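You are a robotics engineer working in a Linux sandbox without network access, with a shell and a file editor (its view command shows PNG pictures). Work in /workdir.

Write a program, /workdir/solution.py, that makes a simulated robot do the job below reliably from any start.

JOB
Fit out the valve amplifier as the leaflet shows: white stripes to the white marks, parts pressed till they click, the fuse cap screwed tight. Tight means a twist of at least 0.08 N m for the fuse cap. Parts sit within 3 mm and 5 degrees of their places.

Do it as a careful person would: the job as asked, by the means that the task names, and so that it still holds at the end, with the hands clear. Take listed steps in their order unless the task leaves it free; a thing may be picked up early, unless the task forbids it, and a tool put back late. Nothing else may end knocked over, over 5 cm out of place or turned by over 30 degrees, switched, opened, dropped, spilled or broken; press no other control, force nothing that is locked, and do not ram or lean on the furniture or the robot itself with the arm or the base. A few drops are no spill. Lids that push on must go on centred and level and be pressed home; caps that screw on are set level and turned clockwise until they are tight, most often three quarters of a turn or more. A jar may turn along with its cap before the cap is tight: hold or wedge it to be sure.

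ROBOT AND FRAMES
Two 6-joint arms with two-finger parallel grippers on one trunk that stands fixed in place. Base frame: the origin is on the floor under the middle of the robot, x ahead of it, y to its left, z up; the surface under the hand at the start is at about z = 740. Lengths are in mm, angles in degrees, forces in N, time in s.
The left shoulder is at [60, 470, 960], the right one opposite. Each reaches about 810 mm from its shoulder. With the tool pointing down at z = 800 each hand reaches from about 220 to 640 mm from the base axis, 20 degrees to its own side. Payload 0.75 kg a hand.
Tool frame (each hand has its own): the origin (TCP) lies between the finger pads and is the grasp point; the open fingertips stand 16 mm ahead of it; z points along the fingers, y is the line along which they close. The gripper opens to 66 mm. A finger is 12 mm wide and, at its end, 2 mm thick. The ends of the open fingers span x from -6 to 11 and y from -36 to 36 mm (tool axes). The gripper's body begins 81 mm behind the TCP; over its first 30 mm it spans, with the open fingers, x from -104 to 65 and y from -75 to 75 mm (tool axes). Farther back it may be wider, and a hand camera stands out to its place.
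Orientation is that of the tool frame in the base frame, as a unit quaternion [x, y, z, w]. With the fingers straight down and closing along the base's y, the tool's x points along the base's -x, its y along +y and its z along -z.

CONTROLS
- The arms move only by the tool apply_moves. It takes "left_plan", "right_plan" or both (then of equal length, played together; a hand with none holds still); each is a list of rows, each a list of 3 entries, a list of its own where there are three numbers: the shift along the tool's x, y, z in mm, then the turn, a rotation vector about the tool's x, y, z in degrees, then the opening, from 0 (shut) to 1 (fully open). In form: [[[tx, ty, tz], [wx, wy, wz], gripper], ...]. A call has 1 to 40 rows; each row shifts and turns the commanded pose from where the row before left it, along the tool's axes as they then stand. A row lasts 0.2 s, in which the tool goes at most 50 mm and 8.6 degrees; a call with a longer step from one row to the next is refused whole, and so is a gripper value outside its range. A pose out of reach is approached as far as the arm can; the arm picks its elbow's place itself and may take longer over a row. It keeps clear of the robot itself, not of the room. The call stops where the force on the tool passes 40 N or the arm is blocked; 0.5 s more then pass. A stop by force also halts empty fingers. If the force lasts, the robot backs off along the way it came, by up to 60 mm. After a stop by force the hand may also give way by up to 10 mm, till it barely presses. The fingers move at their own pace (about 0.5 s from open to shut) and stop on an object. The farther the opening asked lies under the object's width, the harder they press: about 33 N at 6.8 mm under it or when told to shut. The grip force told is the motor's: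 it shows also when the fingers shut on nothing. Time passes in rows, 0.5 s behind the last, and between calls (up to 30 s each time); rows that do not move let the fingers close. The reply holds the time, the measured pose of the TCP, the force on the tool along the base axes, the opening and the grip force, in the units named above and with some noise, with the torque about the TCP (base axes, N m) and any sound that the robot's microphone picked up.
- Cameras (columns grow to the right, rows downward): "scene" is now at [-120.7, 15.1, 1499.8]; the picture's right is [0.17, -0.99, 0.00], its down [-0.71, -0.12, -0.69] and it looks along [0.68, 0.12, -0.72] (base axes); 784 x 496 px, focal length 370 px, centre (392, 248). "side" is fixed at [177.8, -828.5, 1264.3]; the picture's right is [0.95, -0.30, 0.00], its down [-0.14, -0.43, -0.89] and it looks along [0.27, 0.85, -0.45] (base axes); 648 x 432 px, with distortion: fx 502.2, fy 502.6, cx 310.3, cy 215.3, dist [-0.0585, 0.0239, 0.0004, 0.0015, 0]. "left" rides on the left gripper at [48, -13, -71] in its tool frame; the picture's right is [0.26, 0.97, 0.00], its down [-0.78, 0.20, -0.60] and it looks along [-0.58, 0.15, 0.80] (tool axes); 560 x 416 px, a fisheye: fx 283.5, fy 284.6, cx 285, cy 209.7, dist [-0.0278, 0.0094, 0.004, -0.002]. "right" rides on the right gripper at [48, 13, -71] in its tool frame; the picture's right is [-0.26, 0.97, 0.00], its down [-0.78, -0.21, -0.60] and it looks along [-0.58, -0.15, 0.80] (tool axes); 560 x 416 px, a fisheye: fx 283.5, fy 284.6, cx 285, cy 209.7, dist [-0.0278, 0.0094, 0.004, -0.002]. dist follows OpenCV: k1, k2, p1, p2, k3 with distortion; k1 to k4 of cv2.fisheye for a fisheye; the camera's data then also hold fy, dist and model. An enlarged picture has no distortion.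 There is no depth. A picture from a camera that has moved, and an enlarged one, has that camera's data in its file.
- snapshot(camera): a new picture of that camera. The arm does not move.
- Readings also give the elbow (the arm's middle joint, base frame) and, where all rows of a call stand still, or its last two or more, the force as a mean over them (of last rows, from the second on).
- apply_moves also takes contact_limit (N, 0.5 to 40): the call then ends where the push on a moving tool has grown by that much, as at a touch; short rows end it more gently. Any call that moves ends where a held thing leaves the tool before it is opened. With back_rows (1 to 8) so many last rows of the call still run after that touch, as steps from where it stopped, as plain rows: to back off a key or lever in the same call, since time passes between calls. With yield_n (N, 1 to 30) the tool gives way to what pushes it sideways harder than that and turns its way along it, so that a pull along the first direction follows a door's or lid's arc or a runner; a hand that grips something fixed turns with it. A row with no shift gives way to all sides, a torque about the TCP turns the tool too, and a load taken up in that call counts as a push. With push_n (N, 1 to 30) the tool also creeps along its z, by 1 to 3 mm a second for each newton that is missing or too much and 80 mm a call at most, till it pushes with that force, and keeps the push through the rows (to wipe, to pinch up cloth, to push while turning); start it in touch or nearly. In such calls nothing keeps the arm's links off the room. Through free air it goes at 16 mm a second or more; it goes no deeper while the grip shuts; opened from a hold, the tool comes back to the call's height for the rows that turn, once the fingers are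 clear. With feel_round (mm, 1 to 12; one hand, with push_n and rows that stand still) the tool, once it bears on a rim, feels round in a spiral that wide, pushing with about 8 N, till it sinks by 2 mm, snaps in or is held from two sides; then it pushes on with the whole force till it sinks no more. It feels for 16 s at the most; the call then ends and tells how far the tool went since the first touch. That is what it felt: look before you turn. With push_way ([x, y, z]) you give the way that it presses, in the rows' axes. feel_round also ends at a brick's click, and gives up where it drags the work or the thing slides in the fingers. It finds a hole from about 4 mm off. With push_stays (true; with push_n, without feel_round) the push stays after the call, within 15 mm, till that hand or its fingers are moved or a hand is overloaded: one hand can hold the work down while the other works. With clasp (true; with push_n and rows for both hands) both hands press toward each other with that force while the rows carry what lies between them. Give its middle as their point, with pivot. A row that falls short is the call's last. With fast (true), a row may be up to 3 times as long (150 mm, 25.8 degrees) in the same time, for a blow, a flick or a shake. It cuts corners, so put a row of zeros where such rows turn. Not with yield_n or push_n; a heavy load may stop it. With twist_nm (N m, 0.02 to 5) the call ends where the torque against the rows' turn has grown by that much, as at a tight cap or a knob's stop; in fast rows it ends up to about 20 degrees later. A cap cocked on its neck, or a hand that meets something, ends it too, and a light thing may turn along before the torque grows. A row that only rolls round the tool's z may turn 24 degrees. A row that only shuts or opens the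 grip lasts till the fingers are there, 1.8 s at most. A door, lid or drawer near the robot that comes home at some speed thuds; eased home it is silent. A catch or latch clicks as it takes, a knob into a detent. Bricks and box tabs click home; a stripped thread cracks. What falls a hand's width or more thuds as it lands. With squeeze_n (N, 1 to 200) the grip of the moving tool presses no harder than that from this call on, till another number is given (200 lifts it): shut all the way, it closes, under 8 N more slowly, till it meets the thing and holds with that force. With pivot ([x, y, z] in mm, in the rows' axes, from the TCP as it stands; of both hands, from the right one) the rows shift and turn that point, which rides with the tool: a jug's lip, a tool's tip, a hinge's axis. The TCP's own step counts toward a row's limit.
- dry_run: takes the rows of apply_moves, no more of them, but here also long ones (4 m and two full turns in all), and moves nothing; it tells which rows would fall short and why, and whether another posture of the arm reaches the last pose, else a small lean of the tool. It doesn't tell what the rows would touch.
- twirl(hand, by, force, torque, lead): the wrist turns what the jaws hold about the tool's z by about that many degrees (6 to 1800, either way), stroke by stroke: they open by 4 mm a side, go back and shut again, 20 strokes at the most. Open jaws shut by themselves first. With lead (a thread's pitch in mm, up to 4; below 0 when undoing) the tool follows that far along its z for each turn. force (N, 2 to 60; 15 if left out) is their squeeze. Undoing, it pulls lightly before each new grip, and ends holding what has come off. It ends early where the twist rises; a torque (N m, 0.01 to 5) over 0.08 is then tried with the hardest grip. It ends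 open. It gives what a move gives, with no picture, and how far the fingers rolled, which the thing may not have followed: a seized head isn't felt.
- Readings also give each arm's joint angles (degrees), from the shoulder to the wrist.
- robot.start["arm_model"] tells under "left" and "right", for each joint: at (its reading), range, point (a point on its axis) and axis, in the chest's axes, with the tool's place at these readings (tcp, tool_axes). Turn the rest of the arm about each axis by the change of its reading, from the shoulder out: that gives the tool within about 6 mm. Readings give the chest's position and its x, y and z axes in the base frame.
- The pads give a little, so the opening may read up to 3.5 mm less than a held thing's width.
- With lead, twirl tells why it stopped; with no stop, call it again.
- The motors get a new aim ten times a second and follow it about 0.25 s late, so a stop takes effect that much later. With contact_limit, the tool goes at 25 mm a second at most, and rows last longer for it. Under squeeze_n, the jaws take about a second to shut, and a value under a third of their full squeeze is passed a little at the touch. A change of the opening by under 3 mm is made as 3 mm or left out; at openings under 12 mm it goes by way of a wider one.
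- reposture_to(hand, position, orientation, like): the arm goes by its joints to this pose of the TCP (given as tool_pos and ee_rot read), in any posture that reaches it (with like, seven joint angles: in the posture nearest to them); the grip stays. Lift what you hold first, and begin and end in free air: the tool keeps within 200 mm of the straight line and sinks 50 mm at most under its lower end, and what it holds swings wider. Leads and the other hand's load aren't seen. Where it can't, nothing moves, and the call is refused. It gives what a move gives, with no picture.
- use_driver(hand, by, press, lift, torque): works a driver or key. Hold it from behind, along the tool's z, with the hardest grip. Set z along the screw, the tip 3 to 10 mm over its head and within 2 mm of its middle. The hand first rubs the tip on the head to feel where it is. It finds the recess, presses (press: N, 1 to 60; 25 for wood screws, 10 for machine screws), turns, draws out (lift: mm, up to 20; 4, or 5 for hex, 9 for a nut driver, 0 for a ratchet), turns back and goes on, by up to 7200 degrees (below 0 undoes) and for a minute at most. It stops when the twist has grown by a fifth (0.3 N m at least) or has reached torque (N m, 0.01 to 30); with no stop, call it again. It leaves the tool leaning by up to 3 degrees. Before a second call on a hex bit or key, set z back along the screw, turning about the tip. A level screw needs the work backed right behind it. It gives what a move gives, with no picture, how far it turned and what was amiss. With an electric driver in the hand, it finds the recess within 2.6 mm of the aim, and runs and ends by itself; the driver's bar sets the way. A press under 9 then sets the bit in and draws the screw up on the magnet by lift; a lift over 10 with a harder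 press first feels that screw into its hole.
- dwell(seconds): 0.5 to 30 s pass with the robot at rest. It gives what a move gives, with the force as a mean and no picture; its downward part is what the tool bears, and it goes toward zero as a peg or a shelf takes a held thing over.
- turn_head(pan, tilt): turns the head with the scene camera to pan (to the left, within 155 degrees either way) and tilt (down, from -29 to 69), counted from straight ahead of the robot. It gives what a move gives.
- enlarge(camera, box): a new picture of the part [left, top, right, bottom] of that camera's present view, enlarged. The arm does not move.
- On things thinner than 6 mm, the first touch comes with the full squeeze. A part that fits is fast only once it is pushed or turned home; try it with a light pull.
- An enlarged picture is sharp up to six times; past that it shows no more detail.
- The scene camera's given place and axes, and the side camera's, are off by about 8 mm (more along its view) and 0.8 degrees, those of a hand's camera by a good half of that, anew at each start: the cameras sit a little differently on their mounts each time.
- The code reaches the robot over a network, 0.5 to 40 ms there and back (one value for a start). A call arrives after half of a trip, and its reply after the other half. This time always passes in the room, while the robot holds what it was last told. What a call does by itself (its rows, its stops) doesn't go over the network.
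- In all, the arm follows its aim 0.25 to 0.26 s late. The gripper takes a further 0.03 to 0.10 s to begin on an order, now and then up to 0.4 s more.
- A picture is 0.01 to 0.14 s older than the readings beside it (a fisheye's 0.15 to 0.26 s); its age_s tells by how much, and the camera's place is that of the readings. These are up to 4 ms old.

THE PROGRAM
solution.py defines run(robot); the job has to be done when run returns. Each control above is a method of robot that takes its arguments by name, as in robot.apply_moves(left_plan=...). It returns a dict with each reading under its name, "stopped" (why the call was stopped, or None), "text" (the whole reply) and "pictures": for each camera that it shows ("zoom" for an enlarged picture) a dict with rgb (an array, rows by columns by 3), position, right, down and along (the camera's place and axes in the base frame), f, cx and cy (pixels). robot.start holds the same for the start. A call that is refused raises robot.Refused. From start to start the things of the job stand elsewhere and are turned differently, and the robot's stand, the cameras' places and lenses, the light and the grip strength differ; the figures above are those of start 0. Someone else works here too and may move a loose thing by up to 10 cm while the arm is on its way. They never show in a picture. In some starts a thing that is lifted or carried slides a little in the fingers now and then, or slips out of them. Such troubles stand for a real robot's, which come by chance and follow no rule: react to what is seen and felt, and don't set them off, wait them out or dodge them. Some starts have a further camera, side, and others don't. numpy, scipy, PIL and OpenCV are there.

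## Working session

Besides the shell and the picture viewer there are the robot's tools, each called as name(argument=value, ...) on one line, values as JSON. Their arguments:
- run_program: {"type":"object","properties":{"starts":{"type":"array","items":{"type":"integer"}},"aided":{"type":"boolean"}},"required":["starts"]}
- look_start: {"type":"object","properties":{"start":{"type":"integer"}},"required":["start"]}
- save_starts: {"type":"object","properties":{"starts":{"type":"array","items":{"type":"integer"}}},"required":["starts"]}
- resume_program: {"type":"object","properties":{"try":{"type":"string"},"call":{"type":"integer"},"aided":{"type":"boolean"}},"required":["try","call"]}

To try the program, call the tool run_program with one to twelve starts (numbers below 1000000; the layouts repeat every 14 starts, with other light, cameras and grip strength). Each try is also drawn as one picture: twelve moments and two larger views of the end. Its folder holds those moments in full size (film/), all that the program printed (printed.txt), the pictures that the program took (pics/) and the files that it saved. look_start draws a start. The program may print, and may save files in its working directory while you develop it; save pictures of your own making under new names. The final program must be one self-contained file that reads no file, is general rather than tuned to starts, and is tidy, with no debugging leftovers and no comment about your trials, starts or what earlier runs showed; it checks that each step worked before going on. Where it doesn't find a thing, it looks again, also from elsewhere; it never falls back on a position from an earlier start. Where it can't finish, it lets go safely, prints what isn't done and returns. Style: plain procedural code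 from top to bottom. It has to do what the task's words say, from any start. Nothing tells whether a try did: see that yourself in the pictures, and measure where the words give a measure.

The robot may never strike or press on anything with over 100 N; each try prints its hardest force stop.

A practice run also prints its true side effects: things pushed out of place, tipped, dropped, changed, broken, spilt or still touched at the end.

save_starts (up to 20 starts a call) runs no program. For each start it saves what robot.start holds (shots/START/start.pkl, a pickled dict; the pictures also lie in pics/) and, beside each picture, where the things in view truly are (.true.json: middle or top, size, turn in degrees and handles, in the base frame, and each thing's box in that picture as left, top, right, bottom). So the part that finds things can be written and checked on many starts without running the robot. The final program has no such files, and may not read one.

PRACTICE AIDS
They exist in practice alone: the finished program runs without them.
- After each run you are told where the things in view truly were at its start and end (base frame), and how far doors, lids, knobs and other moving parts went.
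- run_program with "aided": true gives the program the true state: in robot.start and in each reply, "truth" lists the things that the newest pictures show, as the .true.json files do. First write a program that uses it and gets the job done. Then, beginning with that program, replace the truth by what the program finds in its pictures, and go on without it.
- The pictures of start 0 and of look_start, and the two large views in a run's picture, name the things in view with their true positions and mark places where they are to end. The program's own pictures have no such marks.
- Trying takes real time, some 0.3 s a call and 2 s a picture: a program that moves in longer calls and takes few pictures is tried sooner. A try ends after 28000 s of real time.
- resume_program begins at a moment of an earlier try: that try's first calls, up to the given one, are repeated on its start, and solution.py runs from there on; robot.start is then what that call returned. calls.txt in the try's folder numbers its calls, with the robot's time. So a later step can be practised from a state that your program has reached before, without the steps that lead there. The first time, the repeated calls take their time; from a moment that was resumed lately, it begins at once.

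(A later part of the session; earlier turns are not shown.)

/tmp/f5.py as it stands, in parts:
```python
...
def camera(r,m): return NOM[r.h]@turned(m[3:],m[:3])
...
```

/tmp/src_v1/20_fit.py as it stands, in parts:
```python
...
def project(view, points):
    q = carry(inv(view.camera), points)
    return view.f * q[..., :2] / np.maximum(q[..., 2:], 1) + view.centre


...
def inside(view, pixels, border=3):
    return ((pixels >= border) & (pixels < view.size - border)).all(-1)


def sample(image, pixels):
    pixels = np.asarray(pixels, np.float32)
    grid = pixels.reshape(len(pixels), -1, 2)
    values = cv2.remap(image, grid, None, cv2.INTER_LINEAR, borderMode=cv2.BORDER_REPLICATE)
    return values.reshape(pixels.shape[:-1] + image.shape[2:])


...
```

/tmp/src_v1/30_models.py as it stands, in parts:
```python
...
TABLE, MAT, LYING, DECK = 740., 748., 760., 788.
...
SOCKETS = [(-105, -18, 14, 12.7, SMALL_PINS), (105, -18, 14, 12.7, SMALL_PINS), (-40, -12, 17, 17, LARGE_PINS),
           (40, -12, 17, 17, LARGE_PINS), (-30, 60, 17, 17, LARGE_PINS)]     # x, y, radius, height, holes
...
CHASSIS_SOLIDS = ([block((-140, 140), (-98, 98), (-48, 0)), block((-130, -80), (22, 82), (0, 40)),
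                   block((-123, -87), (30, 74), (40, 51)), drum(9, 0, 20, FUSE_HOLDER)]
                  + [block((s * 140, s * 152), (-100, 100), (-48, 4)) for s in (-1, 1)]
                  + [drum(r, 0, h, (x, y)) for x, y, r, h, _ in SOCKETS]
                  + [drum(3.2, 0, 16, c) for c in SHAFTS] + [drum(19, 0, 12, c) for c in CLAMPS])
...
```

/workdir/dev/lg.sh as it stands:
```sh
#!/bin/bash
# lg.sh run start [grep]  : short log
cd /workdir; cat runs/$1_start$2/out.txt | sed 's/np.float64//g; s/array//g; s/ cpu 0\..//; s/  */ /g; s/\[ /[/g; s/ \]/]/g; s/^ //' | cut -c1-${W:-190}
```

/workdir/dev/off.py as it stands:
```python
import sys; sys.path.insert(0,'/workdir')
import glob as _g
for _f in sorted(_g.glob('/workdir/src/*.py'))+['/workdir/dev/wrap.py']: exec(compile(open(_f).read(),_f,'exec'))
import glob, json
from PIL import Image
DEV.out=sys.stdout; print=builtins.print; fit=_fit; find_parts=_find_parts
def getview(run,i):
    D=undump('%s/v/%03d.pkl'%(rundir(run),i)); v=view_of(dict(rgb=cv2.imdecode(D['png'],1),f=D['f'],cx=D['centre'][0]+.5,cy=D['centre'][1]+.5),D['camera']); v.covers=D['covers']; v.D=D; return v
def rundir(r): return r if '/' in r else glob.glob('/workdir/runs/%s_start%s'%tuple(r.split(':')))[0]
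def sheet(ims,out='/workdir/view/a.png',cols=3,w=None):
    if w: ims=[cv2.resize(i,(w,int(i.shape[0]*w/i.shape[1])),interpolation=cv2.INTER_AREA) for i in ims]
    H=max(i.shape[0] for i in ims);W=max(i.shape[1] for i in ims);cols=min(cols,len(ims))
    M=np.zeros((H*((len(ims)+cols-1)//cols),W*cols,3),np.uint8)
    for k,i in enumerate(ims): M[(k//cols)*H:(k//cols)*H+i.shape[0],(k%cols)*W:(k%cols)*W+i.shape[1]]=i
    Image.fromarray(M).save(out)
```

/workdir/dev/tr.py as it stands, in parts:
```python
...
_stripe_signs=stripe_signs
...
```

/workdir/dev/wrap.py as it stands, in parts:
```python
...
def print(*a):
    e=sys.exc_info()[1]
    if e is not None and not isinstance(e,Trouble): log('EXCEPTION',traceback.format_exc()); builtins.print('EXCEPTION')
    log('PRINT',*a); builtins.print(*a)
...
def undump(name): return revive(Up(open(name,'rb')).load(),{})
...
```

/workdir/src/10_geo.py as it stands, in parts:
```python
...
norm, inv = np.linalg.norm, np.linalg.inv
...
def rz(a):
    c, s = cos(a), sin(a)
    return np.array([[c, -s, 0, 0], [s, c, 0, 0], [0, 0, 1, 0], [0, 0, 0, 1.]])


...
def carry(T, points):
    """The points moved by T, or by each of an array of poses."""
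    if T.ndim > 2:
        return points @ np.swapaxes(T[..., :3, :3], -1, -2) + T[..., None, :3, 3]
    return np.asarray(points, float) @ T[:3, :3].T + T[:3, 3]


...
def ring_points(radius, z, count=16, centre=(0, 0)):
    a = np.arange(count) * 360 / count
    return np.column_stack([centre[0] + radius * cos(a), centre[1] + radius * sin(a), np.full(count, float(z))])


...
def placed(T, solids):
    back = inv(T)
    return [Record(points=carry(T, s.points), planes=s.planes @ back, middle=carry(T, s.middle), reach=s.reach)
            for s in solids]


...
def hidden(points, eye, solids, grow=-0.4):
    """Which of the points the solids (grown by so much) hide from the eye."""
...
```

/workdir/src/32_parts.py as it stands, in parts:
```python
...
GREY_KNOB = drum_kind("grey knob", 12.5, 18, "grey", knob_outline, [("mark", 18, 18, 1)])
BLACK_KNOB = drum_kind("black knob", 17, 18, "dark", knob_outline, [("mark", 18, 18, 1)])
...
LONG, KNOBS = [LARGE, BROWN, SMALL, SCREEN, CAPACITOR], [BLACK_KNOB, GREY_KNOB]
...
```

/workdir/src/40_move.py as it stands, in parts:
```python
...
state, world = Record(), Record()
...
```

View /workdir/view/a.png

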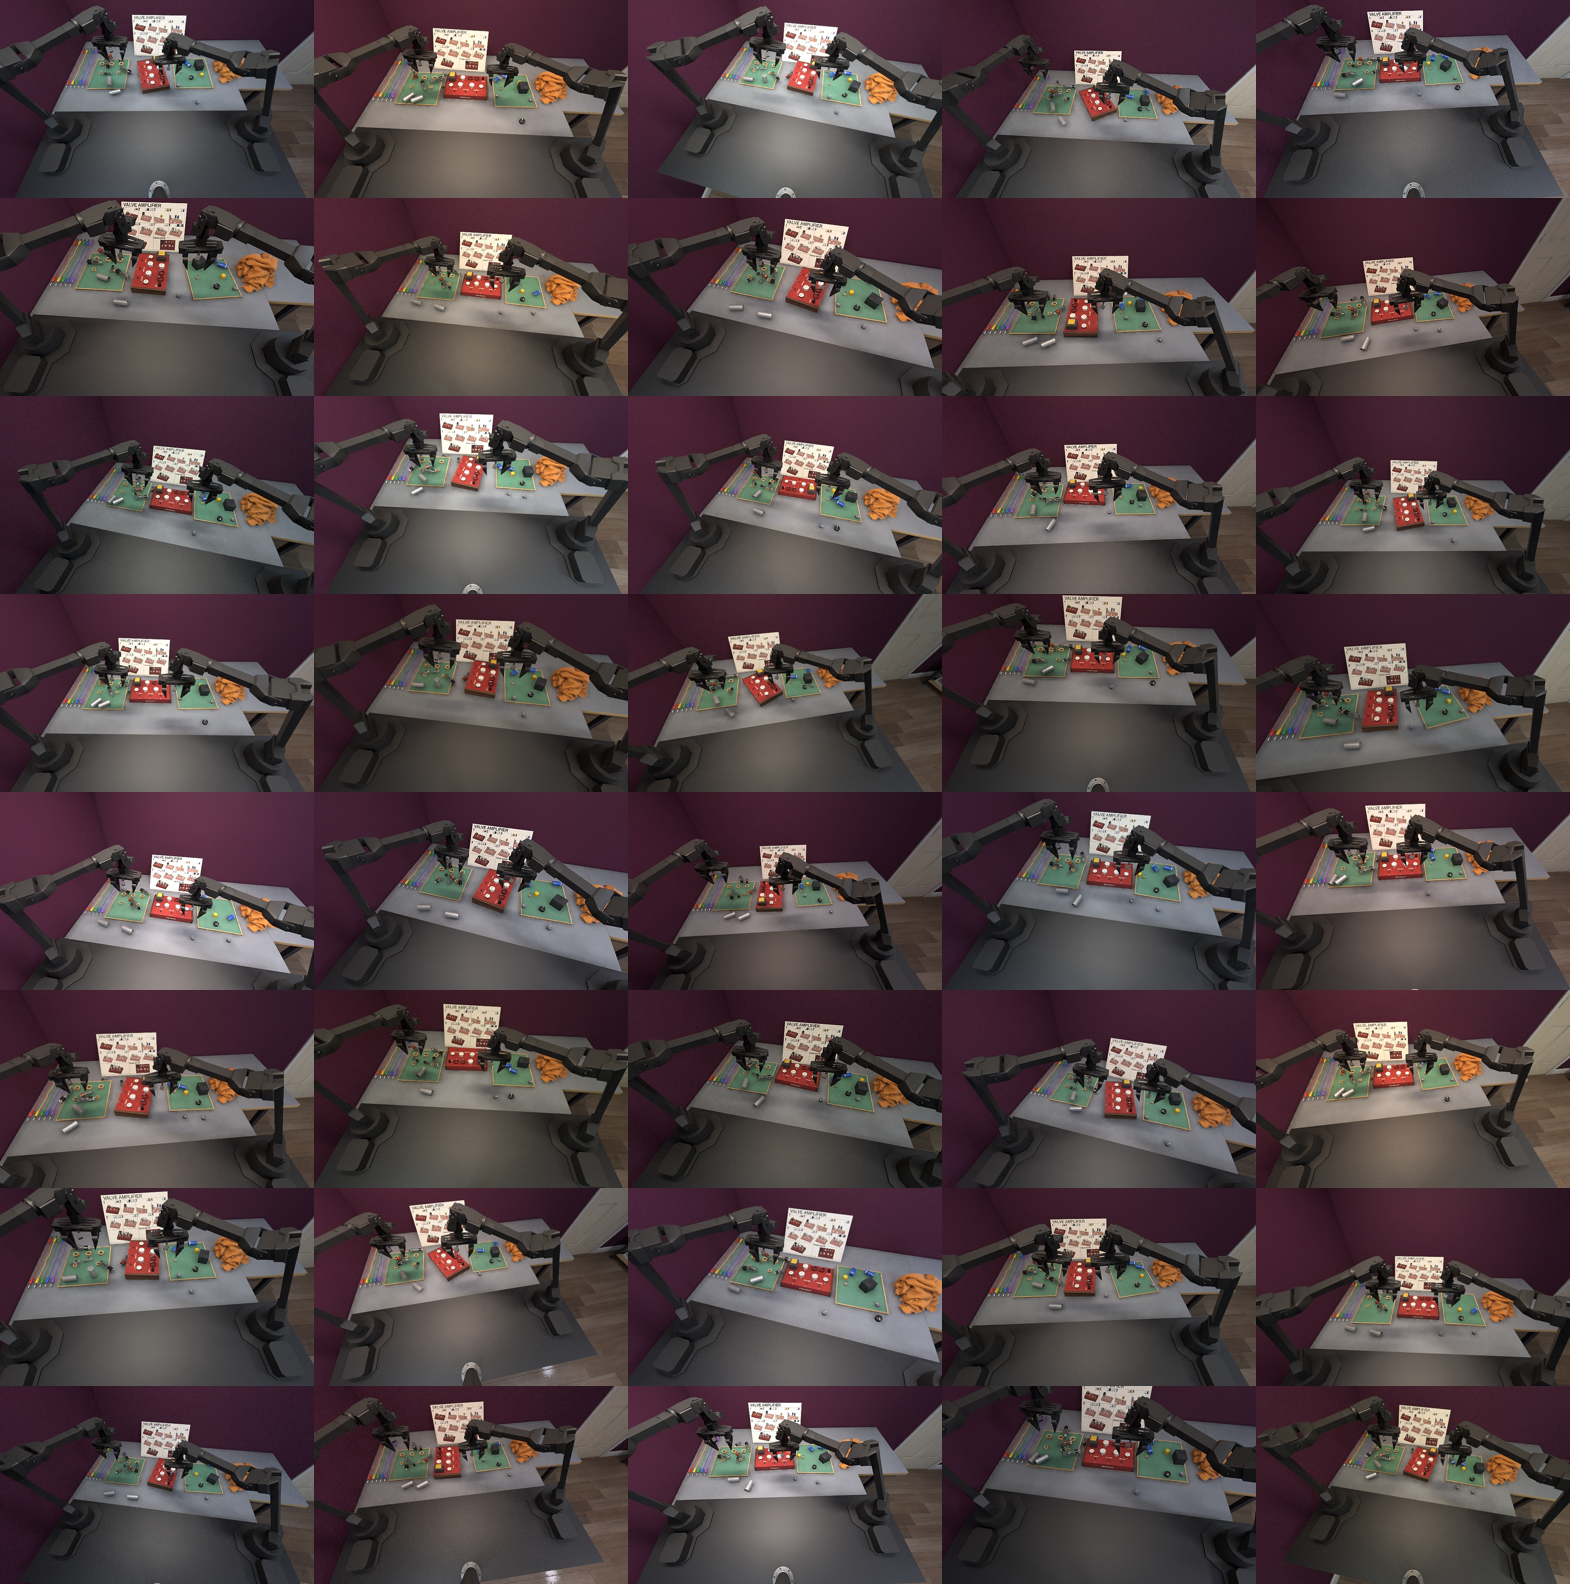

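```bash
cd /workdir; export OMP_NUM_THREADS=1 OPENBLAS_NUM_THREADS=1; cat > /tmp/c1.py <<'E'
exec(open('/workdir/dev/off.py').read())
state.reading={'time':0}
np.set_printoptions(precision=2)
for run in ['031:43','031:46','031:47','031:49','031:50','031:53','031:54','024:28','024:31','024:37','024:38']:
    res={}
    n=len(glob.glob(rundir(run)+'/v/[0-9][0-9][0-9].pkl'))
    for i in range(1,n+1):
        D=undump('%s/v/%03d.pkl'%(rundir(run),i))
        if D['by']!='chassis_view' or D['chassis'] is None: continue
        v=getview(run,i); C=D['chassis']
        ring=np.array([(x,y,TABLE-DECK) for x in np.arange(-220,221,10) for y in np.arange(-170,171,10) if abs(x)>165 or abs(y)>115],float)
        P=carry(C,ring); px=project(v,P); ok=inside(v,px)&~hidden(P,v.camera[:3,3],placed(C,CHASSIS_SOLIDS)+v.covers,3)&(P[:,0]>260)
        S=carry(C,np.vstack([ring_points(r-3,h,12,(x,y)) for x,y,r,h,_ in SOCKETS])); ps=project(v,S); oks=inside(v,ps)&~hidden(S,v.camera[:3,3],v.covers,3)
        if ok.sum()>40 and oks.sum()>20 and not D['fitted']:
            res.setdefault(D['cam'],[]).append(np.r_[np.median(sample(v.rgb,px[ok]),0),np.median(sample(v.rgb,ps[oks]),0),ok.sum()])
    print(run)
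    for c,r in res.items():
        r=np.array(r); print('  ',c,'table g',r[:,1].round().astype(int),'sock g',r[:,4].round().astype(int),'| table r/g,b/g',np.median(r[:,[0,2]]/r[:,1:2],0),np.std(r[:,[0,2]]/r[:,1:2],0),'sock',np.median(r[:,[3,5]]/r[:,4:5],0))
E
python /tmp/c1.py
```

```text
031:43
   left table g [ 93 103 105  98 105] sock g [ 74 202 182 177 173] | table r/g,b/g [1.   0.98] [0.01 0.01] sock [1.08 0.91]
   right table g [ 99  88 103 105  88] sock g [137 193 177 200 166] | table r/g,b/g [0.98 0.99] [0.02 0.02] sock [1.05 0.91]
   scene table g [ 94 103  81  82  82  82] sock g [110 212 185 184 184 186] | table r/g,b/g [0.99 1.01] [0.01 0.02] sock [1.03 0.93]
031:46
   left table g [109 136 130 124] sock g [ 81 246 232 243] | table r/g,b/g [1.   1.06] [0.03 0.02] sock [1.03 0.98]
   right table g [132 151 142 143 142  53  43  46  41] sock g [138 254 217 254 248  68 253 253 254] | table r/g,b/g [0.93 1.09] [0.03 0.06] sock [1. 1.]
   scene table g [111 116 117 117  94  95  95  95] sock g [ 50  60 136 224 222 221 221 221] | table r/g,b/g [0.96 0.98] [0.03 0.05] sock [1.05 0.98]
031:47
   left table g [ 77 107  87  92  76] sock g [ 39 193 178 178 170] | table r/g,b/g [1.08 0.91] [0.02 0.02] sock [1.13 0.86]
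   right table g [121 125 123 136 121  28  28  27  26] sock g [189 233 214 249 213 189 252 254 252] | table r/g,b/g [1.11 0.9 ] [0.07 0.04] sock [1.05 0.87]
   scene table g [105 105  96  97  97  98] sock g [ 50 204 199 201 200 199] | table r/g,b/g [1.07 0.96] [0.01 0.01] sock [1.12 0.9 ]
031:49
   left table g [90 95 95 86 75] sock g [ 40 169 178 176 171] | table r/g,b/g [1.05 0.96] [0.06 0.02] sock [1.1  0.89]
   right table g [ 94 100  91  95 100  20  23  23  23] sock g [166 196 114 195 176 197 221 221 211] | table r/g,b/g [1.1  0.97] [0.02 0.02] sock [1.14 0.88]
   scene table g [103 109 109 109  96  98  99  99] sock g [ 46 197 210 210 207 207 206 205] | table r/g,b/g [1.02 0.98] [0.01 0.01] sock [1.06 0.9 ]
031:50
   left table g [110 112 122 106 104] sock g [ 82 205 201 183 205] | table r/g,b/g [1.04 1.01] [0.03 0.05] sock [1.08 0.96]
   right table g [113 118 112 114 104] sock g [177 224 218 221 209] | table r/g,b/g [0.99 1.03] [0.02 0.04] sock [1.06 0.95]
   scene table g [107 114  81  80  80  80] sock g [ 49 222 213 211 211 208] | table r/g,b/g [0.93 0.95] [0.02 0.03] sock [1.06 0.96]
031:53
   left table g [ 98 109 105 102  89] sock g [ 48 200 139 173 170] | table r/g,b/g [1.03 0.97] [0.02 0.03] sock [1.08 0.92]
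   right table g [97 93 94 87 88] sock g [132 176 173 170 175] | table r/g,b/g [1.04 0.96] [0.03 0.02] sock [1.1  0.89]
   scene table g [104 118  92  93  93  93] sock g [ 50 226 222 222 222 222] | table r/g,b/g [1.06 0.93] [0.02 0.01] sock [1.09 0.89]
031:54
   left table g [109 121 128 113 110] sock g [ 45 221 185 192 211] | table r/g,b/g [1.03 0.96] [0.   0.03] sock [1.08 0.91]
   right table g [122 125 126 129 111] sock g [ 49 229 219 244 214] | table r/g,b/g [0.99 0.96] [0.02 0.01] sock [1.06 0.92]
   scene table g [120 129 111 109 110 109] sock g [ 58 246 222 221 220 224] | table r/g,b/g [0.96 0.97] [0.06 0.05] sock [1.03 0.94]
024:28
   left table g [ 91 113 106 106  98] sock g [ 32 203 180 188 185] | table r/g,b/g [1.08 0.89] [0.06 0.05] sock [1.13 0.83]
   right table g [107  99  96 101  72  23] sock g [ 42 194 147 193 168 111] | table r/g,b/g [1.03 0.89] [0.05 0.08] sock [1.11 0.85]
   scene table g [ 96 107 109] sock g [ 44 209 211] | table r/g,b/g [1.09 0.82] [0.01 0.01] sock [1.16 0.81]
024:31
   left table g [105 105 109  98  92] sock g [104 196 151 169 181] | table r/g,b/g [1.08 0.94] [0.02 0.03] sock [1.13 0.88]
   right table g [118 122 117 104 101] sock g [ 47 230 215 205 205] | table r/g,b/g [1.02 0.98] [0.02 0.02] sock [1.09 0.9 ]
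   scene table g [ 86 102] sock g [ 43 202] | table r/g,b/g [1.03 0.97] [0. 0.] sock [2.03 0.9 ]
024:37
   left table g [100  98 105  97  90] sock g [160 182 181 185 191] | table r/g,b/g [1.08 0.93] [0.01 0.  ] sock [1.12 0.86]
   right table g [ 86 108  97 105  95  28] sock g [ 43 200 172 198 199 223] | table r/g,b/g [1.05 0.95] [0.02 0.03] sock [1.1  0.88]
   scene table g [108 112] sock g [ 65 217] | table r/g,b/g [1.11 0.91] [0. 0.] sock [1.76 0.82]
024:38
   left table g [ 78 119 111 107] sock g [ 50 211 191 215] | table r/g,b/g [1.03 0.97] [0.21 0.02] sock [1.1  0.89]
   right table g [128 133 138 143 140  31] sock g [217 251 242 254 238 203] | table r/g,b/g [1.07 0.96] [0.01 0.02] sock [1.05 0.88]
   scene table g [117 125] sock g [112 233] | table r/g,b/g [1.05 0.99] [0.01 0.  ] sock [1.22 0.92]
```

```bash
cd /workdir; sh dev/lg.sh 031 53 | grep -E "#(79|80|81)[0-9] " | head -14; echo; sh dev/lg.sh 031 53 | grep -B14 -A3 "TROUBLE the small valve was not" ; echo;  sh dev/lg.sh 031 53 | grep -B12 -A2 "TROUBLE the large valve was not"; echo; sh dev/lg.sh 031 49 | sed -n '/JOB 14/,$p'
```

```text
1405.1 #794 bear_down ['right', 9.5, 0] (([-0.1, 0.1, 6.2, 0. , 0.1, 0.1]), 'F', ([3.6, 9. , 1.4]), 'w', 24.0)
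1405.1 #794 sinks_past ['right', 13] True
1405.1 #795 fit v226 right chassis_fit score 0.88 sup 88 moved [0.3 1. -0.4 0.3 -0.3 -0.]
1405.1 #797 fit v228 scene chassis_fit score 0.82 sup 54 moved [0.1 -0.3 0.5 -0.1 -0.1 -0.]
1405.1 #797 fit v227 right load_seen score 0.58 sup 23 moved [0.1 -0.1 -1.3 0.3 -0. -0.]
1405.1 #797 LOAD views 2 foot [0.1 0.1 4.8] lean [0.1 -0.1] change [0.1 -0.1 -1.3 0.3 -0. -0.]
1407.7 #798 bear_down ['right', -2] (([-0.4, 0.3, 1.4, 0.2, 0.3, 0.1]), 'F', ([-1. , -2. , 7.6]), 'w', 24.0)
1409.0 #799 bear_down ['right', (-3.6), 5] (([-0.5, 0.2, 1.2, -0.3, 0.2, -0.4]), 'F', ([-3.7, -12.9, 12.]), 'w', 24.0)
1409.0 #800 TEXT apply_moves None heard: snap
1410.3 #800 bear_down ['right', (-3.8), 10] (([-0.2, 0.3, 0.3, -0.6, 0.6, -0.4]), 'F', ([2. , 2.8, 18.3]), 'w', 24.0)
1411.2 #801 bear_down ['right', (0.2)] (([-0.1, -0.1, -0. , -0.1, 0.1, -0.2]), 'F', ([2.6, 9.3, 5.8]), 'w', 24.0)
1411.2 #801 press_home ['right'] heard: snap
1413.5 #803 ======== JOB 14 grey knob
1413.5 #803 CHECKPOINT job 14

577.8 #329 pick_up [] ('small valve', 'left', 'z12 t-100 turn81', 'cost 6.4', False, ([563.8, 340.7, 755.1]), 'q', ([11.6, 39.5, 83.1, 8.3, 45.4, 8.4])) cpu 4.5
577.8 #330 fit v87 left load_seen score 0.46 sup 25 moved [-2.6 0.3 -0.1 -0.7 -1.2 -0.]
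577.8 #330 stripe_turn [] (0.0, 0, [(0.0, 0), (0.0, 0)])
581.8 #332 fit v88 scene show score 0.39 sup 21 moved [-2.4 0.7 -0.9 -0.1 0.3 0.]
581.8 #332 stripe_turn [] (90.5, 0, [(0.0, 0), (0.0, 0), (0.0, 0)])
581.8 #332 stripe_turn [] (90.5, 0, [(0.0, 0), (0.0, 0), (0.0, 0)])
586.7 #334 fit v89 scene show score 0.32 sup 21 moved [2.2 0.6 -1.9 -0.2 -2.6 -0.]
586.7 #334 stripe_turn [] (-19.5, 0, [(0.0, 0), (0.0, 0), (0.0, 0), (0.11, 78)])
590.8 #336 fit v90 scene show score 0.26 sup 16 moved [0.5 2.7 0.8 1.7 0.7 0.]
590.8 #336 stripe_turn [] (-22.5, 0, [(0.0, 0), (0.0, 0), (0.0, 0), (0.11, 78), (0.0, 0)])
590.8 #336 find_stripe ['left', 1] False
590.8 #336 plan_handover ['left'] ('z45 t-30 turn-120', 'cost 3.5', ([329.9, -44.5, 1083.4]))
596.4 #339 fit v91 right hand_over score 0.29 sup 18 moved [-1.9 -0.6 -2.1 -1. -0.4 0.]
600.1 #341 close_on ['right', (20.4)] (False, 0.0)
602.7 #343 TROUBLE the small valve was not taken over in ['run', 'persist', 'fit_part', 'fit_part', 'take_long', 'hand_over']
602.7 #343 PRINT Trouble: the small valve was not taken over.
618.7 #350 set_down ['left'] [515. 301.5 758.4]
622.5 #352 fit v92 scene check_chassis score 0.91 sup 529 moved [-0. 0. 0. 0. 0. 0.]

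1080.1 #613 close_on ['left', (30.0)] (True, 26.2)
1082.0 #614 pick_up [] ('large valve', 'left', 'z11 t90 turn-90', 'cost 0.7', False, ([594.9, 498.7, 761.1]), 'q', ([-4.6, 48.6, 64.9, 6.7, 68.5, 72.7])) cpu 3.2
1082.0 #615 fit v174 left load_seen score 0.64 sup 72 moved [-2.6 -0.2 -0. -0.7 -0.2 0.]
1082.0 #615 stripe_turn [] (0.0, 0, [(0.0, 0), (0.0, 0)])
1086.8 #617 fit v175 scene show score 0.18 sup 15 moved [-1.8 0.1 1.2 1.5 -0.3 -0.]
1086.8 #617 stripe_turn [] (0.0, 0, [(0.0, 0), (0.0, 0), (0.0, 0)])
1089.5 #619 fit v176 scene show score 0.15 sup 16 moved [1.5 -0.2 0.4 0.3 -1.4 -0.]
1089.5 #619 stripe_turn [] (0.0, 0, [(0.0, 0), (0.0, 0), (0.0, 0), (0.0, 0)])
1089.5 #619 find_stripe ['left', 1] False
1089.5 #619 plan_handover ['left'] ('z62 t-12 turn-120', 'cost 1.5', ([406.3, 67.3, 980.6]))
1096.5 #622 fit v177 right hand_over score 0.29 sup 26 moved [-4.4 -0.8 3. 0.7 0.2 0.]
1102.1 #626 close_on ['right', (42.0)] (False, 0.0)
1105.7 #628 TROUBLE the large valve was not taken over in ['run', 'persist', 'fit_part', 'fit_part', 'take_long', 'hand_over']
1105.7 #628 PRINT Trouble: the large valve was not taken over.
1123.1 #635 set_down ['left'] [465. 304.6 769.]

1595.4 #942 ======== JOB 14 grey knob
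1595.4 #942 CHECKPOINT job 14
1595.4 #942 make_room [] 
1602.6 #945 stripe_turn [] (-36.0, 1, [(0.62, -36)])
1602.6 #945 look_closely v281 grey knob standing 47/37 47/37 47/37 moved [1. -2. -2.] 0
1608.3 #949 close_on ['right', (25.0)] (True, 24.0)
1610.3 #950 pick_up [] ('grey knob', 'right', 'z13 t-6 turn-150', 'cost 14.1', False, ([459.9, -412.7, 746.]), 'q', ([5.6, 26. , 108.3, 8.3, 45. , -84.5]))
1620.8 #955 set_down ['right'] [290. -143.9 740.] cpu 1.1
1620.8 #955 make_room [] 
1629.9 #958 stripe_turn [] (-148.8, 1, [(0.69, -148)])
1629.9 #958 look_closely v282 grey knob standing 53/23 54/23 54/23 moved [2. -2. -1.] 0
1637.5 #964 close_on ['left', (25.0)] (True, 23.2)
1639.4 #965 pick_up [] ('grey knob', 'left', 'z12 t-24 turn-165', 'cost 3.7', True, ([291.5, -145.7, 739.]), 'q', ([73. , 63.6, 40.1, -13.5, 55.8, 34.5]))
1639.4 #965 CHECKPOINT taken
1639.4 #965 TROUBLE there is no free way for the arm in ['fit_part', 'seat_part', 'seat_part', 'line_up', 'travel']
1639.4 #965 PRINT Trouble: there is no free way for the arm.
1649.0 #969 fit v283 scene check_chassis score 0.93 sup 295 moved [-0. 0. -0. -0. 0. -0.]
1649.0 #969 check_chassis [] ((0.1), ([394.5, 32.7, 788. , -0. , -0. , -177.9]))
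1649.0 #975 survey 0s 0 of 0 
1649.0 #975 ======== JOB 14 grey knob
1649.0 #975 CHECKPOINT job 14
1649.0 #975 CHECKPOINT taken
1655.4 #976 line_up ['left'] ('z12 t-24 turn-165', 'q', ([51.8, 18.5, 113.8, 18.9, 26.5, -36.7]))
1655.4 #977 fit v290 left chassis_fit score 0.80 sup 110 moved [0.2 -0.2 -0.2 0.1 0.2 -0.1]
1655.4 #979 fit v292 scene chassis_fit score 0.94 sup 194 moved [0.1 -0. 0.1 -0. -0.1 0.]
1655.4 #979 fit v291 left load_seen score 0.63 sup 29 moved [0.5 -1.2 2. -1.1 -0.8 0.]
1655.4 #979 LOAD views 2 foot [2.9 -1.3 31.1] lean [-0.9 1.5] change [0.5 -1.2 2. -1.1 -0.8 0.]
1655.4 #979 stripe_turn [] (-0.6, 1, [(0.52, -1)])
1663.0 #985 bear_down ['left', 9.5, 0] (([-0.2, 0.6, 12.3, 0.3, -0.4, 0.3]), 'F', ([-2.4, 5.7, 13.4]), 'w', 23.2)
1664.2 #986 bear_down ['left', 9.5, 2] (([0.3, -1.1, 7.1, -0.4, -0. , -0.2]), 'F', ([1.5, 0.1, 4.]), 'w', 23.2)
1664.2 #986 sinks_past ['left', 13] True
1664.2 #987 fit v293 left chassis_fit score 0.79 sup 91 moved [0.1 -0.2 -1.2 -0.1 0.2 -0.1]
1664.2 #989 fit v295 scene chassis_fit score 0.94 sup 186 moved [0.1 -0. 0. 0. -0.1 0.]
1664.2 #989 fit v294 left load_seen score 0.58 sup 28 moved [0. -0.3 0.1 -0.1 -0.1 -0.]
1664.2 #989 LOAD views 2 foot [0.4 -1.4 8.] lean [-0.1 0.3] change [0. -0.3 0.1 -0.1 -0.1 -0.]
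1666.9 #990 bear_down ['left', -2] (([0. , -0.3, 1.3, 0.6, -0.2, -0.1]), 'F', ([-3.4, 6.8, 13.6]), 'w', 23.2)
1666.9 #991 TEXT apply_moves None heard: snap
1668.3 #991 bear_down ['left', (-3.7), 5] (([-0.2, -0.6, 0.1, 0.3, -0.2, -0.3]), 'F', ([-1.5, 5.1, 21.9]), 'w', 23.2)
1669.2 #992 bear_down ['left', (-0.0)] (([0.1, -0.6, 0.2, -0.1, -0.1, 0.1]), 'F', ([-7.9, 10.1, 6.]), 'w', 23.2)
1669.2 #992 press_home ['left'] heard: snap
1677.2 #997 PRINT The amplifier is fitted out.
1677.2 #997 END cpu 273.53
```

```bash
cd /workdir; sh dev/lg.sh 031 53 | grep -E "look_closely v" | tail -7; python dev/sv.py 031:53:87-91,174-177,229 031:49:281,282,291,294 c=5 w=330; grep -iE "knob" runs/031_start49/*.txt | grep -v out.txt | head; ls runs/031_start49 | grep -v -E "^ck|survey"
```

```text
1382.2 #773 look_closely v222 grey knob standing 58/18 57/18 57/18 moved [1. -0. -1.] 0
1419.2 #805 look_closely v229 grey knob standing 27/8 27/8 27/8 moved [0. 0. 0.] 0
1432.2 #817 look_closely v237 grey knob standing 20/6 22/7 22/7 moved [0. 0. 0.] 0
1490.3 #860 look_closely v262 grey knob standing 25/8 22/6 22/6 moved [0. 0. 0.] 0
1502.5 #872 look_closely v270 grey knob standing 20/6 20/6 20/6 moved [0. 0. 0.] 0
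1515.5 #884 look_closely v278 grey knob standing 20/6 moved [0. 0. 0.] 0
1528.5 #896 look_closely v286 grey knob standing 21/6 12/3 12/3 moved [0. 0. 0.] 0
calls.txt
film
film.png
out.txt
pics
printed.txt
solution.py
v
```

View /workdir/view/a.png

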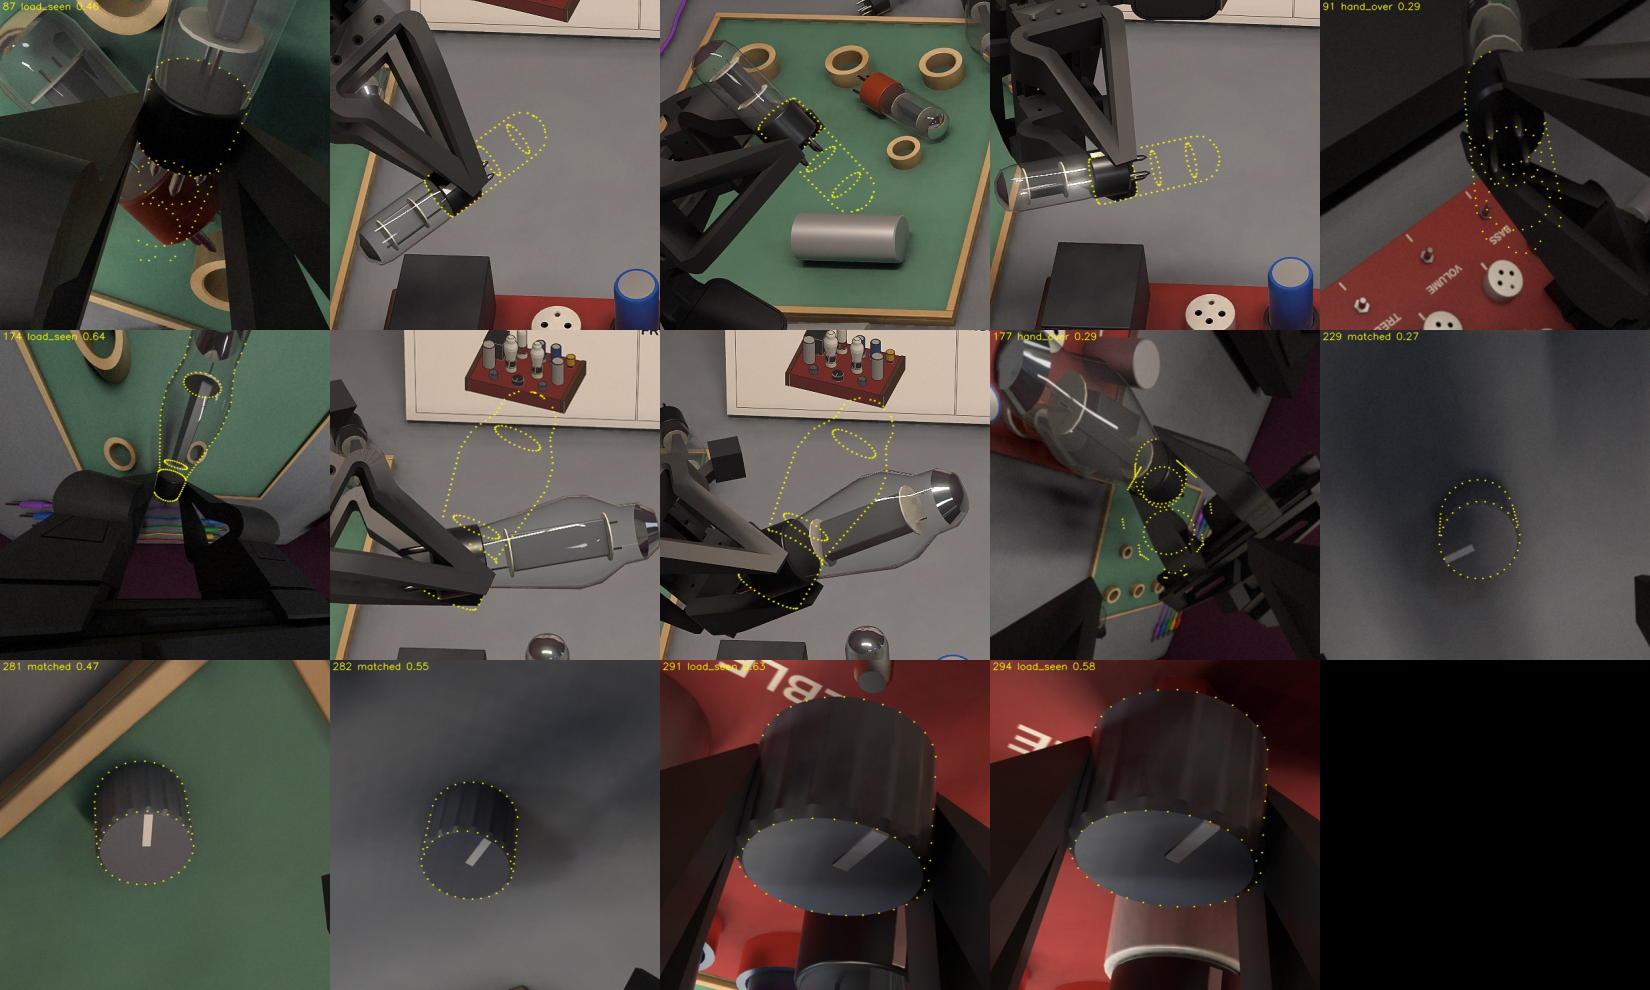

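```bash
cd /workdir; ls runs/031_start49/film; sh dev/lg.sh 031 49 | sed -n '/JOB 13/,/JOB 14/p' | grep -v chassis_fit | cut -c1-150; python dev/sv.py 031:49:274,275,277,278,293,295 c=3 w=520
```

```text
00_0s.png
01_46s.png
02_90s.png
03_140s.png
04_223s.png
05_387s.png
06_537s.png
07_792s.png
08_940s.png
09_1161s.png
10_1364s.png
11_1677s.png
1528.1 #902 ======== JOB 13 grey knob
1528.1 #902 CHECKPOINT job 13
1528.1 #902 make_room [] 
1536.1 #905 stripe_turn [] (93.0, 1, [(0.5, 92)])
1536.1 #905 look_closely v273 grey knob standing 45/26 45/26 44/26 moved [1. 1. -1.] 0
1540.9 #908 close_on ['right', (25.0)] (True, 23.6)
1542.8 #909 pick_up [] ('grey knob', 'right', 'z12 t-24 turn90', 'cost 13.0', False, ([391. , -117. , 738.9]), 'q', ([38.9, 33.2, 99.9, 33.1, 37. , -7
1553.7 #914 set_down ['right'] [290. -143.9 740.] cpu 1.3
1553.7 #914 make_room [] 
1565.9 #917 stripe_turn [] (-8.1, 1, [(0.66, -8)])
1565.9 #917 look_closely v274 grey knob standing 57/20 57/20 57/20 moved [-0. -1. -1.] 0
1573.7 #923 close_on ['left', (25.0)] (True, 24.0)
1575.2 #924 pick_up [] ('grey knob', 'left', 'z12 t-24 turn-150', 'cost 3.6', True, ([289.6, -145. , 739.1]), 'q', ([73.7, 65. , 37.2, -16.2, 59.1, 41
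1575.2 #924 CHECKPOINT taken
1579.7 #925 line_up ['left'] ('z20 t-24 turn-150', 'q', ([39.1, 31.8, 88.3, 12.2, 36.7, -26.9]))
1579.7 #928 fit v276 left load_seen score 0.55 sup 25 moved [-1.1 1.8 4.6 3.2 1.6 -0.]
1579.7 #928 LOAD views 2 foot [-2. -0.2 36.6] lean [2.3 -3.] change [-1.1 1.8 4.6 3.2 1.6 -0.]
1579.7 #928 stripe_turn [] (-8.0, 1, [(0.61, -7)])
1587.8 #934 bear_down ['left', 9.5, 0] (([-0.4, 0. , 8.8, 0.1, 0.1, 0.4]), 'F', ([2.8, -1.3, 3.7]), 'w', 24.0)
1587.8 #934 sinks_past ['left', 13] True
1587.8 #937 fit v279 left load_seen score 0.61 sup 24 moved [1.2 -1.5 1.4 -3.7 -2.8 0.]
1587.8 #937 LOAD views 2 foot [0.9 -1.1 9.9] lean [-2.9 3.4] change [1.2 -1.5 1.4 -3.7 -2.8 0.]
1590.7 #938 bear_down ['left', -2] (([-0.5, 0. , 1.2, 0.3, 0.1, 0.3]), 'F', ([-5. , 3.5, 7.3]), 'w', 24.0)
1590.7 #939 TEXT apply_moves None heard: snap
1592.0 #939 bear_down ['left', (-3.8), 5] (([-0.8, 0.2, -0.1, -0. , 0.4, -0.1]), 'F', ([1.3, 0.5, 14.4]), 'w', 24.0)
1592.9 #940 bear_down ['left', (-0.2)] (([-0.5, 0.1, 0. , 0.1, 0.1, -0.3]), 'F', ([-4.7, 2.3, 3.3]), 'w', 24.0)
1592.9 #940 press_home ['left'] heard: snap
1595.4 #942 ======== JOB 14 grey knob
```

View /workdir/view/a.png

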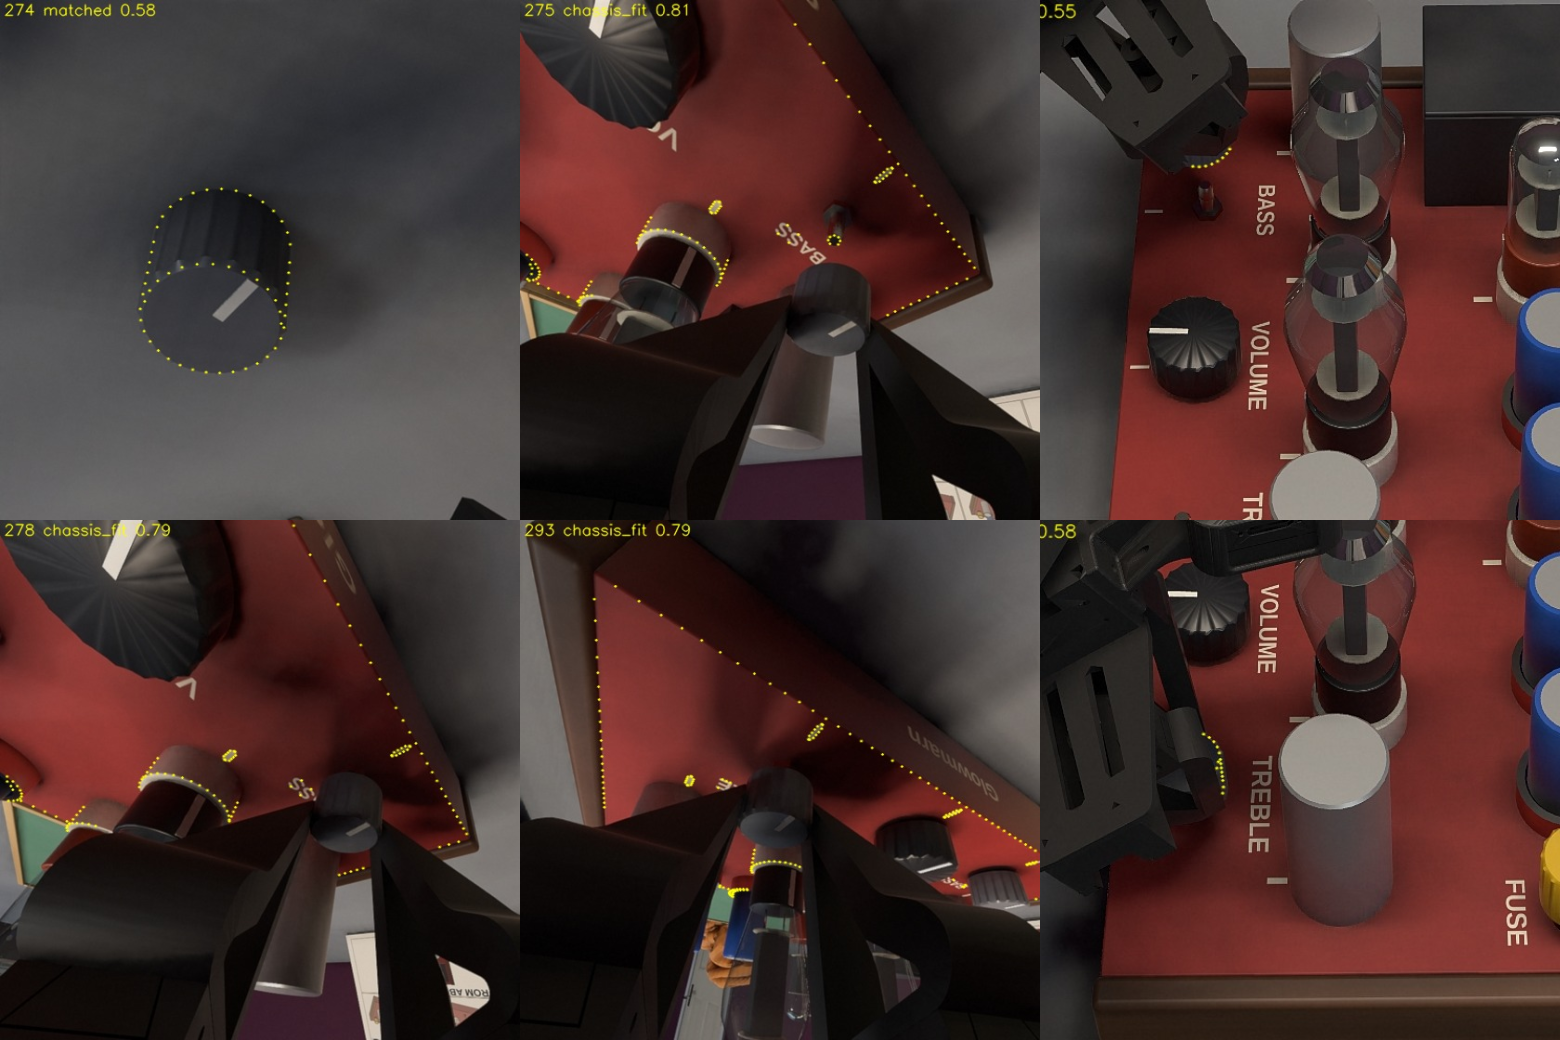

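```bash
cd /workdir; for s in 43 47 49 50 53 54; do echo $s $(sh dev/lg.sh 031 $s | sed -n '/JOB 12/,$p' | grep -A1 "LOAD views" | grep -E "stripe_turn|LOAD" | sed -E 's/.*LOAD.*change/|/; s/.*stripe_turn \[\] \(([-0-9.]+),.*/TURN \1/' ); done; python dev/sv.py 031:49:276,279 raw 031:49:276,279 c=4 w=400; cp view/a.png view/b.png; python - <<'E'
from PIL import Image
im=Image.open('/workdir/runs/031_start49/film.png'); print(im.size)
im=Image.open('/workdir/runs/031_start49/film/11_1677s.png'); print(im.size)
E
```

```text
43 | [-0.1 1.1 -0.5 -1.4 0.5 -0.] TURN -0.4 | [0.1 0.2 -0.1 1.8 0.3 0.] | [0.2 -0.6 1.3 -1.9 -0.6 0.] TURN 0.8 | [-0.1 -0. 0.1 -0.1 0.3 -0.] | [-0.1 -0.6 -1.7 2. -0.4 -0.] TURN 0.3 | [0. 0. -0. 0. -0.1 -0.]
47 | [-0.1 -0.3 0.7 -1.2 1.1 -0.] TURN -2.0 | [0.3 0.1 0. 0.6 -0.5 0.] | [0.3 -0.4 1.5 -1.5 -0.5 0.] TURN 2.4 | [-0.2 1.1 -0.5 3.9 0.6 -0.] | [-0.1 -2.2 -2.2 2.2 -0.2 -0.] TURN -1.8 | [-0.1 -0.1 -0.1 0.1 0.2 -0.]
49 | [-0.1 0.3 0.2 0.2 -0. -0.] TURN 1.3 | [0. -0.4 0.3 -1. 0.7 0.] | [-1.1 1.8 4.6 3.2 1.6 -0.] TURN -8.0 | [1.2 -1.5 1.4 -3.7 -2.8 0.] | [0.5 -1.2 2. -1.1 -0.8 0.] TURN -0.6 | [0. -0.3 0.1 -0.1 -0.1 -0.]
50 | [0.2 0.5 0.2 -1.6 0.3 -0.] TURN -0.2 | [0. 0.2 -0.1 1.9 0.5 0.] | [0.7 -0.7 1.3 -1.7 -0.9 -0.] TURN 2.3 | [-0.1 -0.2 0.2 -0. 0.1 -0.] | [-0.1 0.5 1. 1.7 -0. -0.] TURN -3.1 | [-0.2 -0.2 -0.6 0.3 -0.2 -0.]
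53 | [0.2 2.4 -1.3 0.4 -0.1 -0.] TURN 1.3 | [-0.1 -0.5 0.5 -0.1 0.3 0.] | [-0.1 0.2 2. 1.8 0.8 -0.] TURN -3.2 | [0.1 -0.1 -1.3 0.3 -0. -0.]
54 | [0.1 1. 0.7 -1.4 0.5 -0.] TURN -1.7 | [-0. 0.4 -0.3 0.1 -0.1 0.] | [0.1 -0.3 0.5 3. 2.5 0.] TURN 16.8 | [0.2 -0.7 0.8 -1.5 -0.6 -0.] TURN 5.1 | [0.1 -0.2 0.1 -0. -0.2 -0.] | [-0.3 -0.1 0.9 -0.9 1.2 -0.] TURN -2.1 | [-0.1 -0.1 0.1 0.2 0. -0.]
(1280, 1000)
(640, 400)
```

View /workdir/view/b.png

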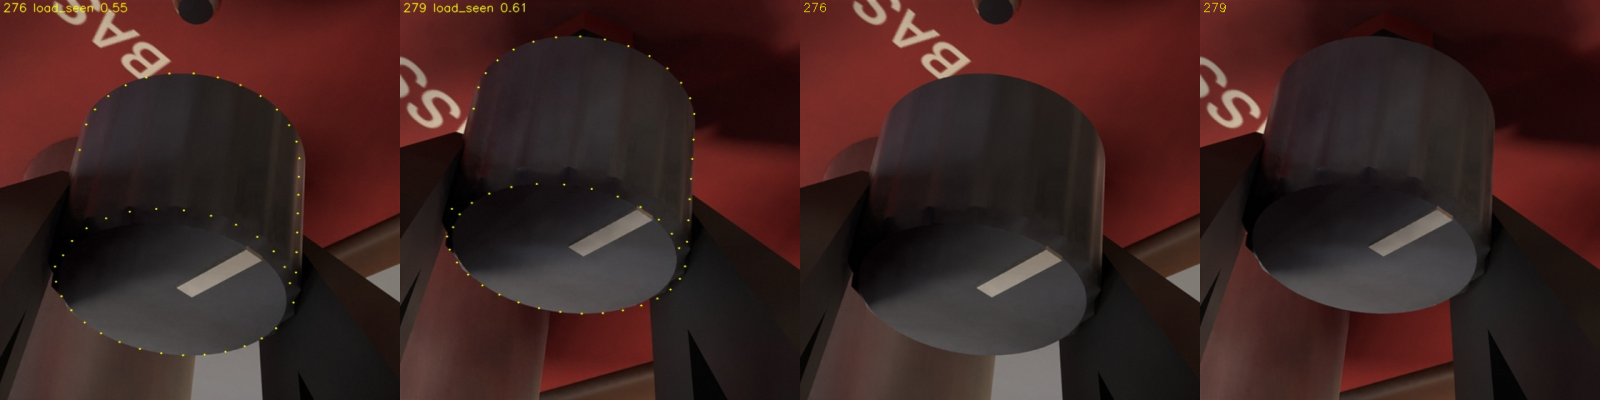

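```bash
cd /workdir; export OMP_NUM_THREADS=1 OPENBLAS_NUM_THREADS=1; cat > /tmp/k0.py <<'E'
exec(open('/workdir/dev/off.py').read())
state.reading={'time':0}
items=[]
for run in ['031:43','031:47','031:49','031:50','031:53','031:54']:
    for f in sorted(glob.glob(rundir(run)+'/v/*_stripe.pkl')):
        S=undump(f); i=int(f.split('/')[-1][:3])
        if S['kind'] in KNOBS:
            v=getview(run,i); v.covers=S['covers']; v.run=run; v.i=i; v.kind=S['kind']; v.T=S['T']@rz(_st([_stripe_signs(v,S['kind'],S['T'])])[0]) if (_st:=stripe_turn) else 0
            v.held=v.D['loads'][v.D['cam']] is not None; items.append(v)
E
cat > /tmp/k1.py <<'E'
exec(open('/tmp/k0.py').read())
print(len(items),sum(v.held for v in items))
ims=[]
for v in [v for v in items if v.kind is BLACK_KNOB][:4]+[v for v in items if v.kind is GREY_KNOB][2:6]:
    c=project(v,carry(v.T,Z*9)); r=v.f*v.kind.radius*1.5/norm(carry(v.T,Z*9)-v.camera[:3,3])
    M=np.array([[200/r,0,200-c[0]*200/r],[0,200/r,200-c[1]*200/r]]); im=cv2.warpAffine(np.asarray(v.raw),M,(400,400),flags=cv2.INTER_CUBIC)
    ims.append((255*(im/255)**0.6).astype(np.uint8))
sheet(ims,cols=4)
E
python /tmp/k1.py
```

```text
Traceback (most recent call last):
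  File "/tmp/k1.py", line 1, in <module>
    exec(open('/tmp/k0.py').read())
    ~~~~^^^^^^^^^^^^^^^^^^^^^^^^^^^
  File "<string>", line 8, in <module>
NameError: name '_stripe_signs' is not defined
```

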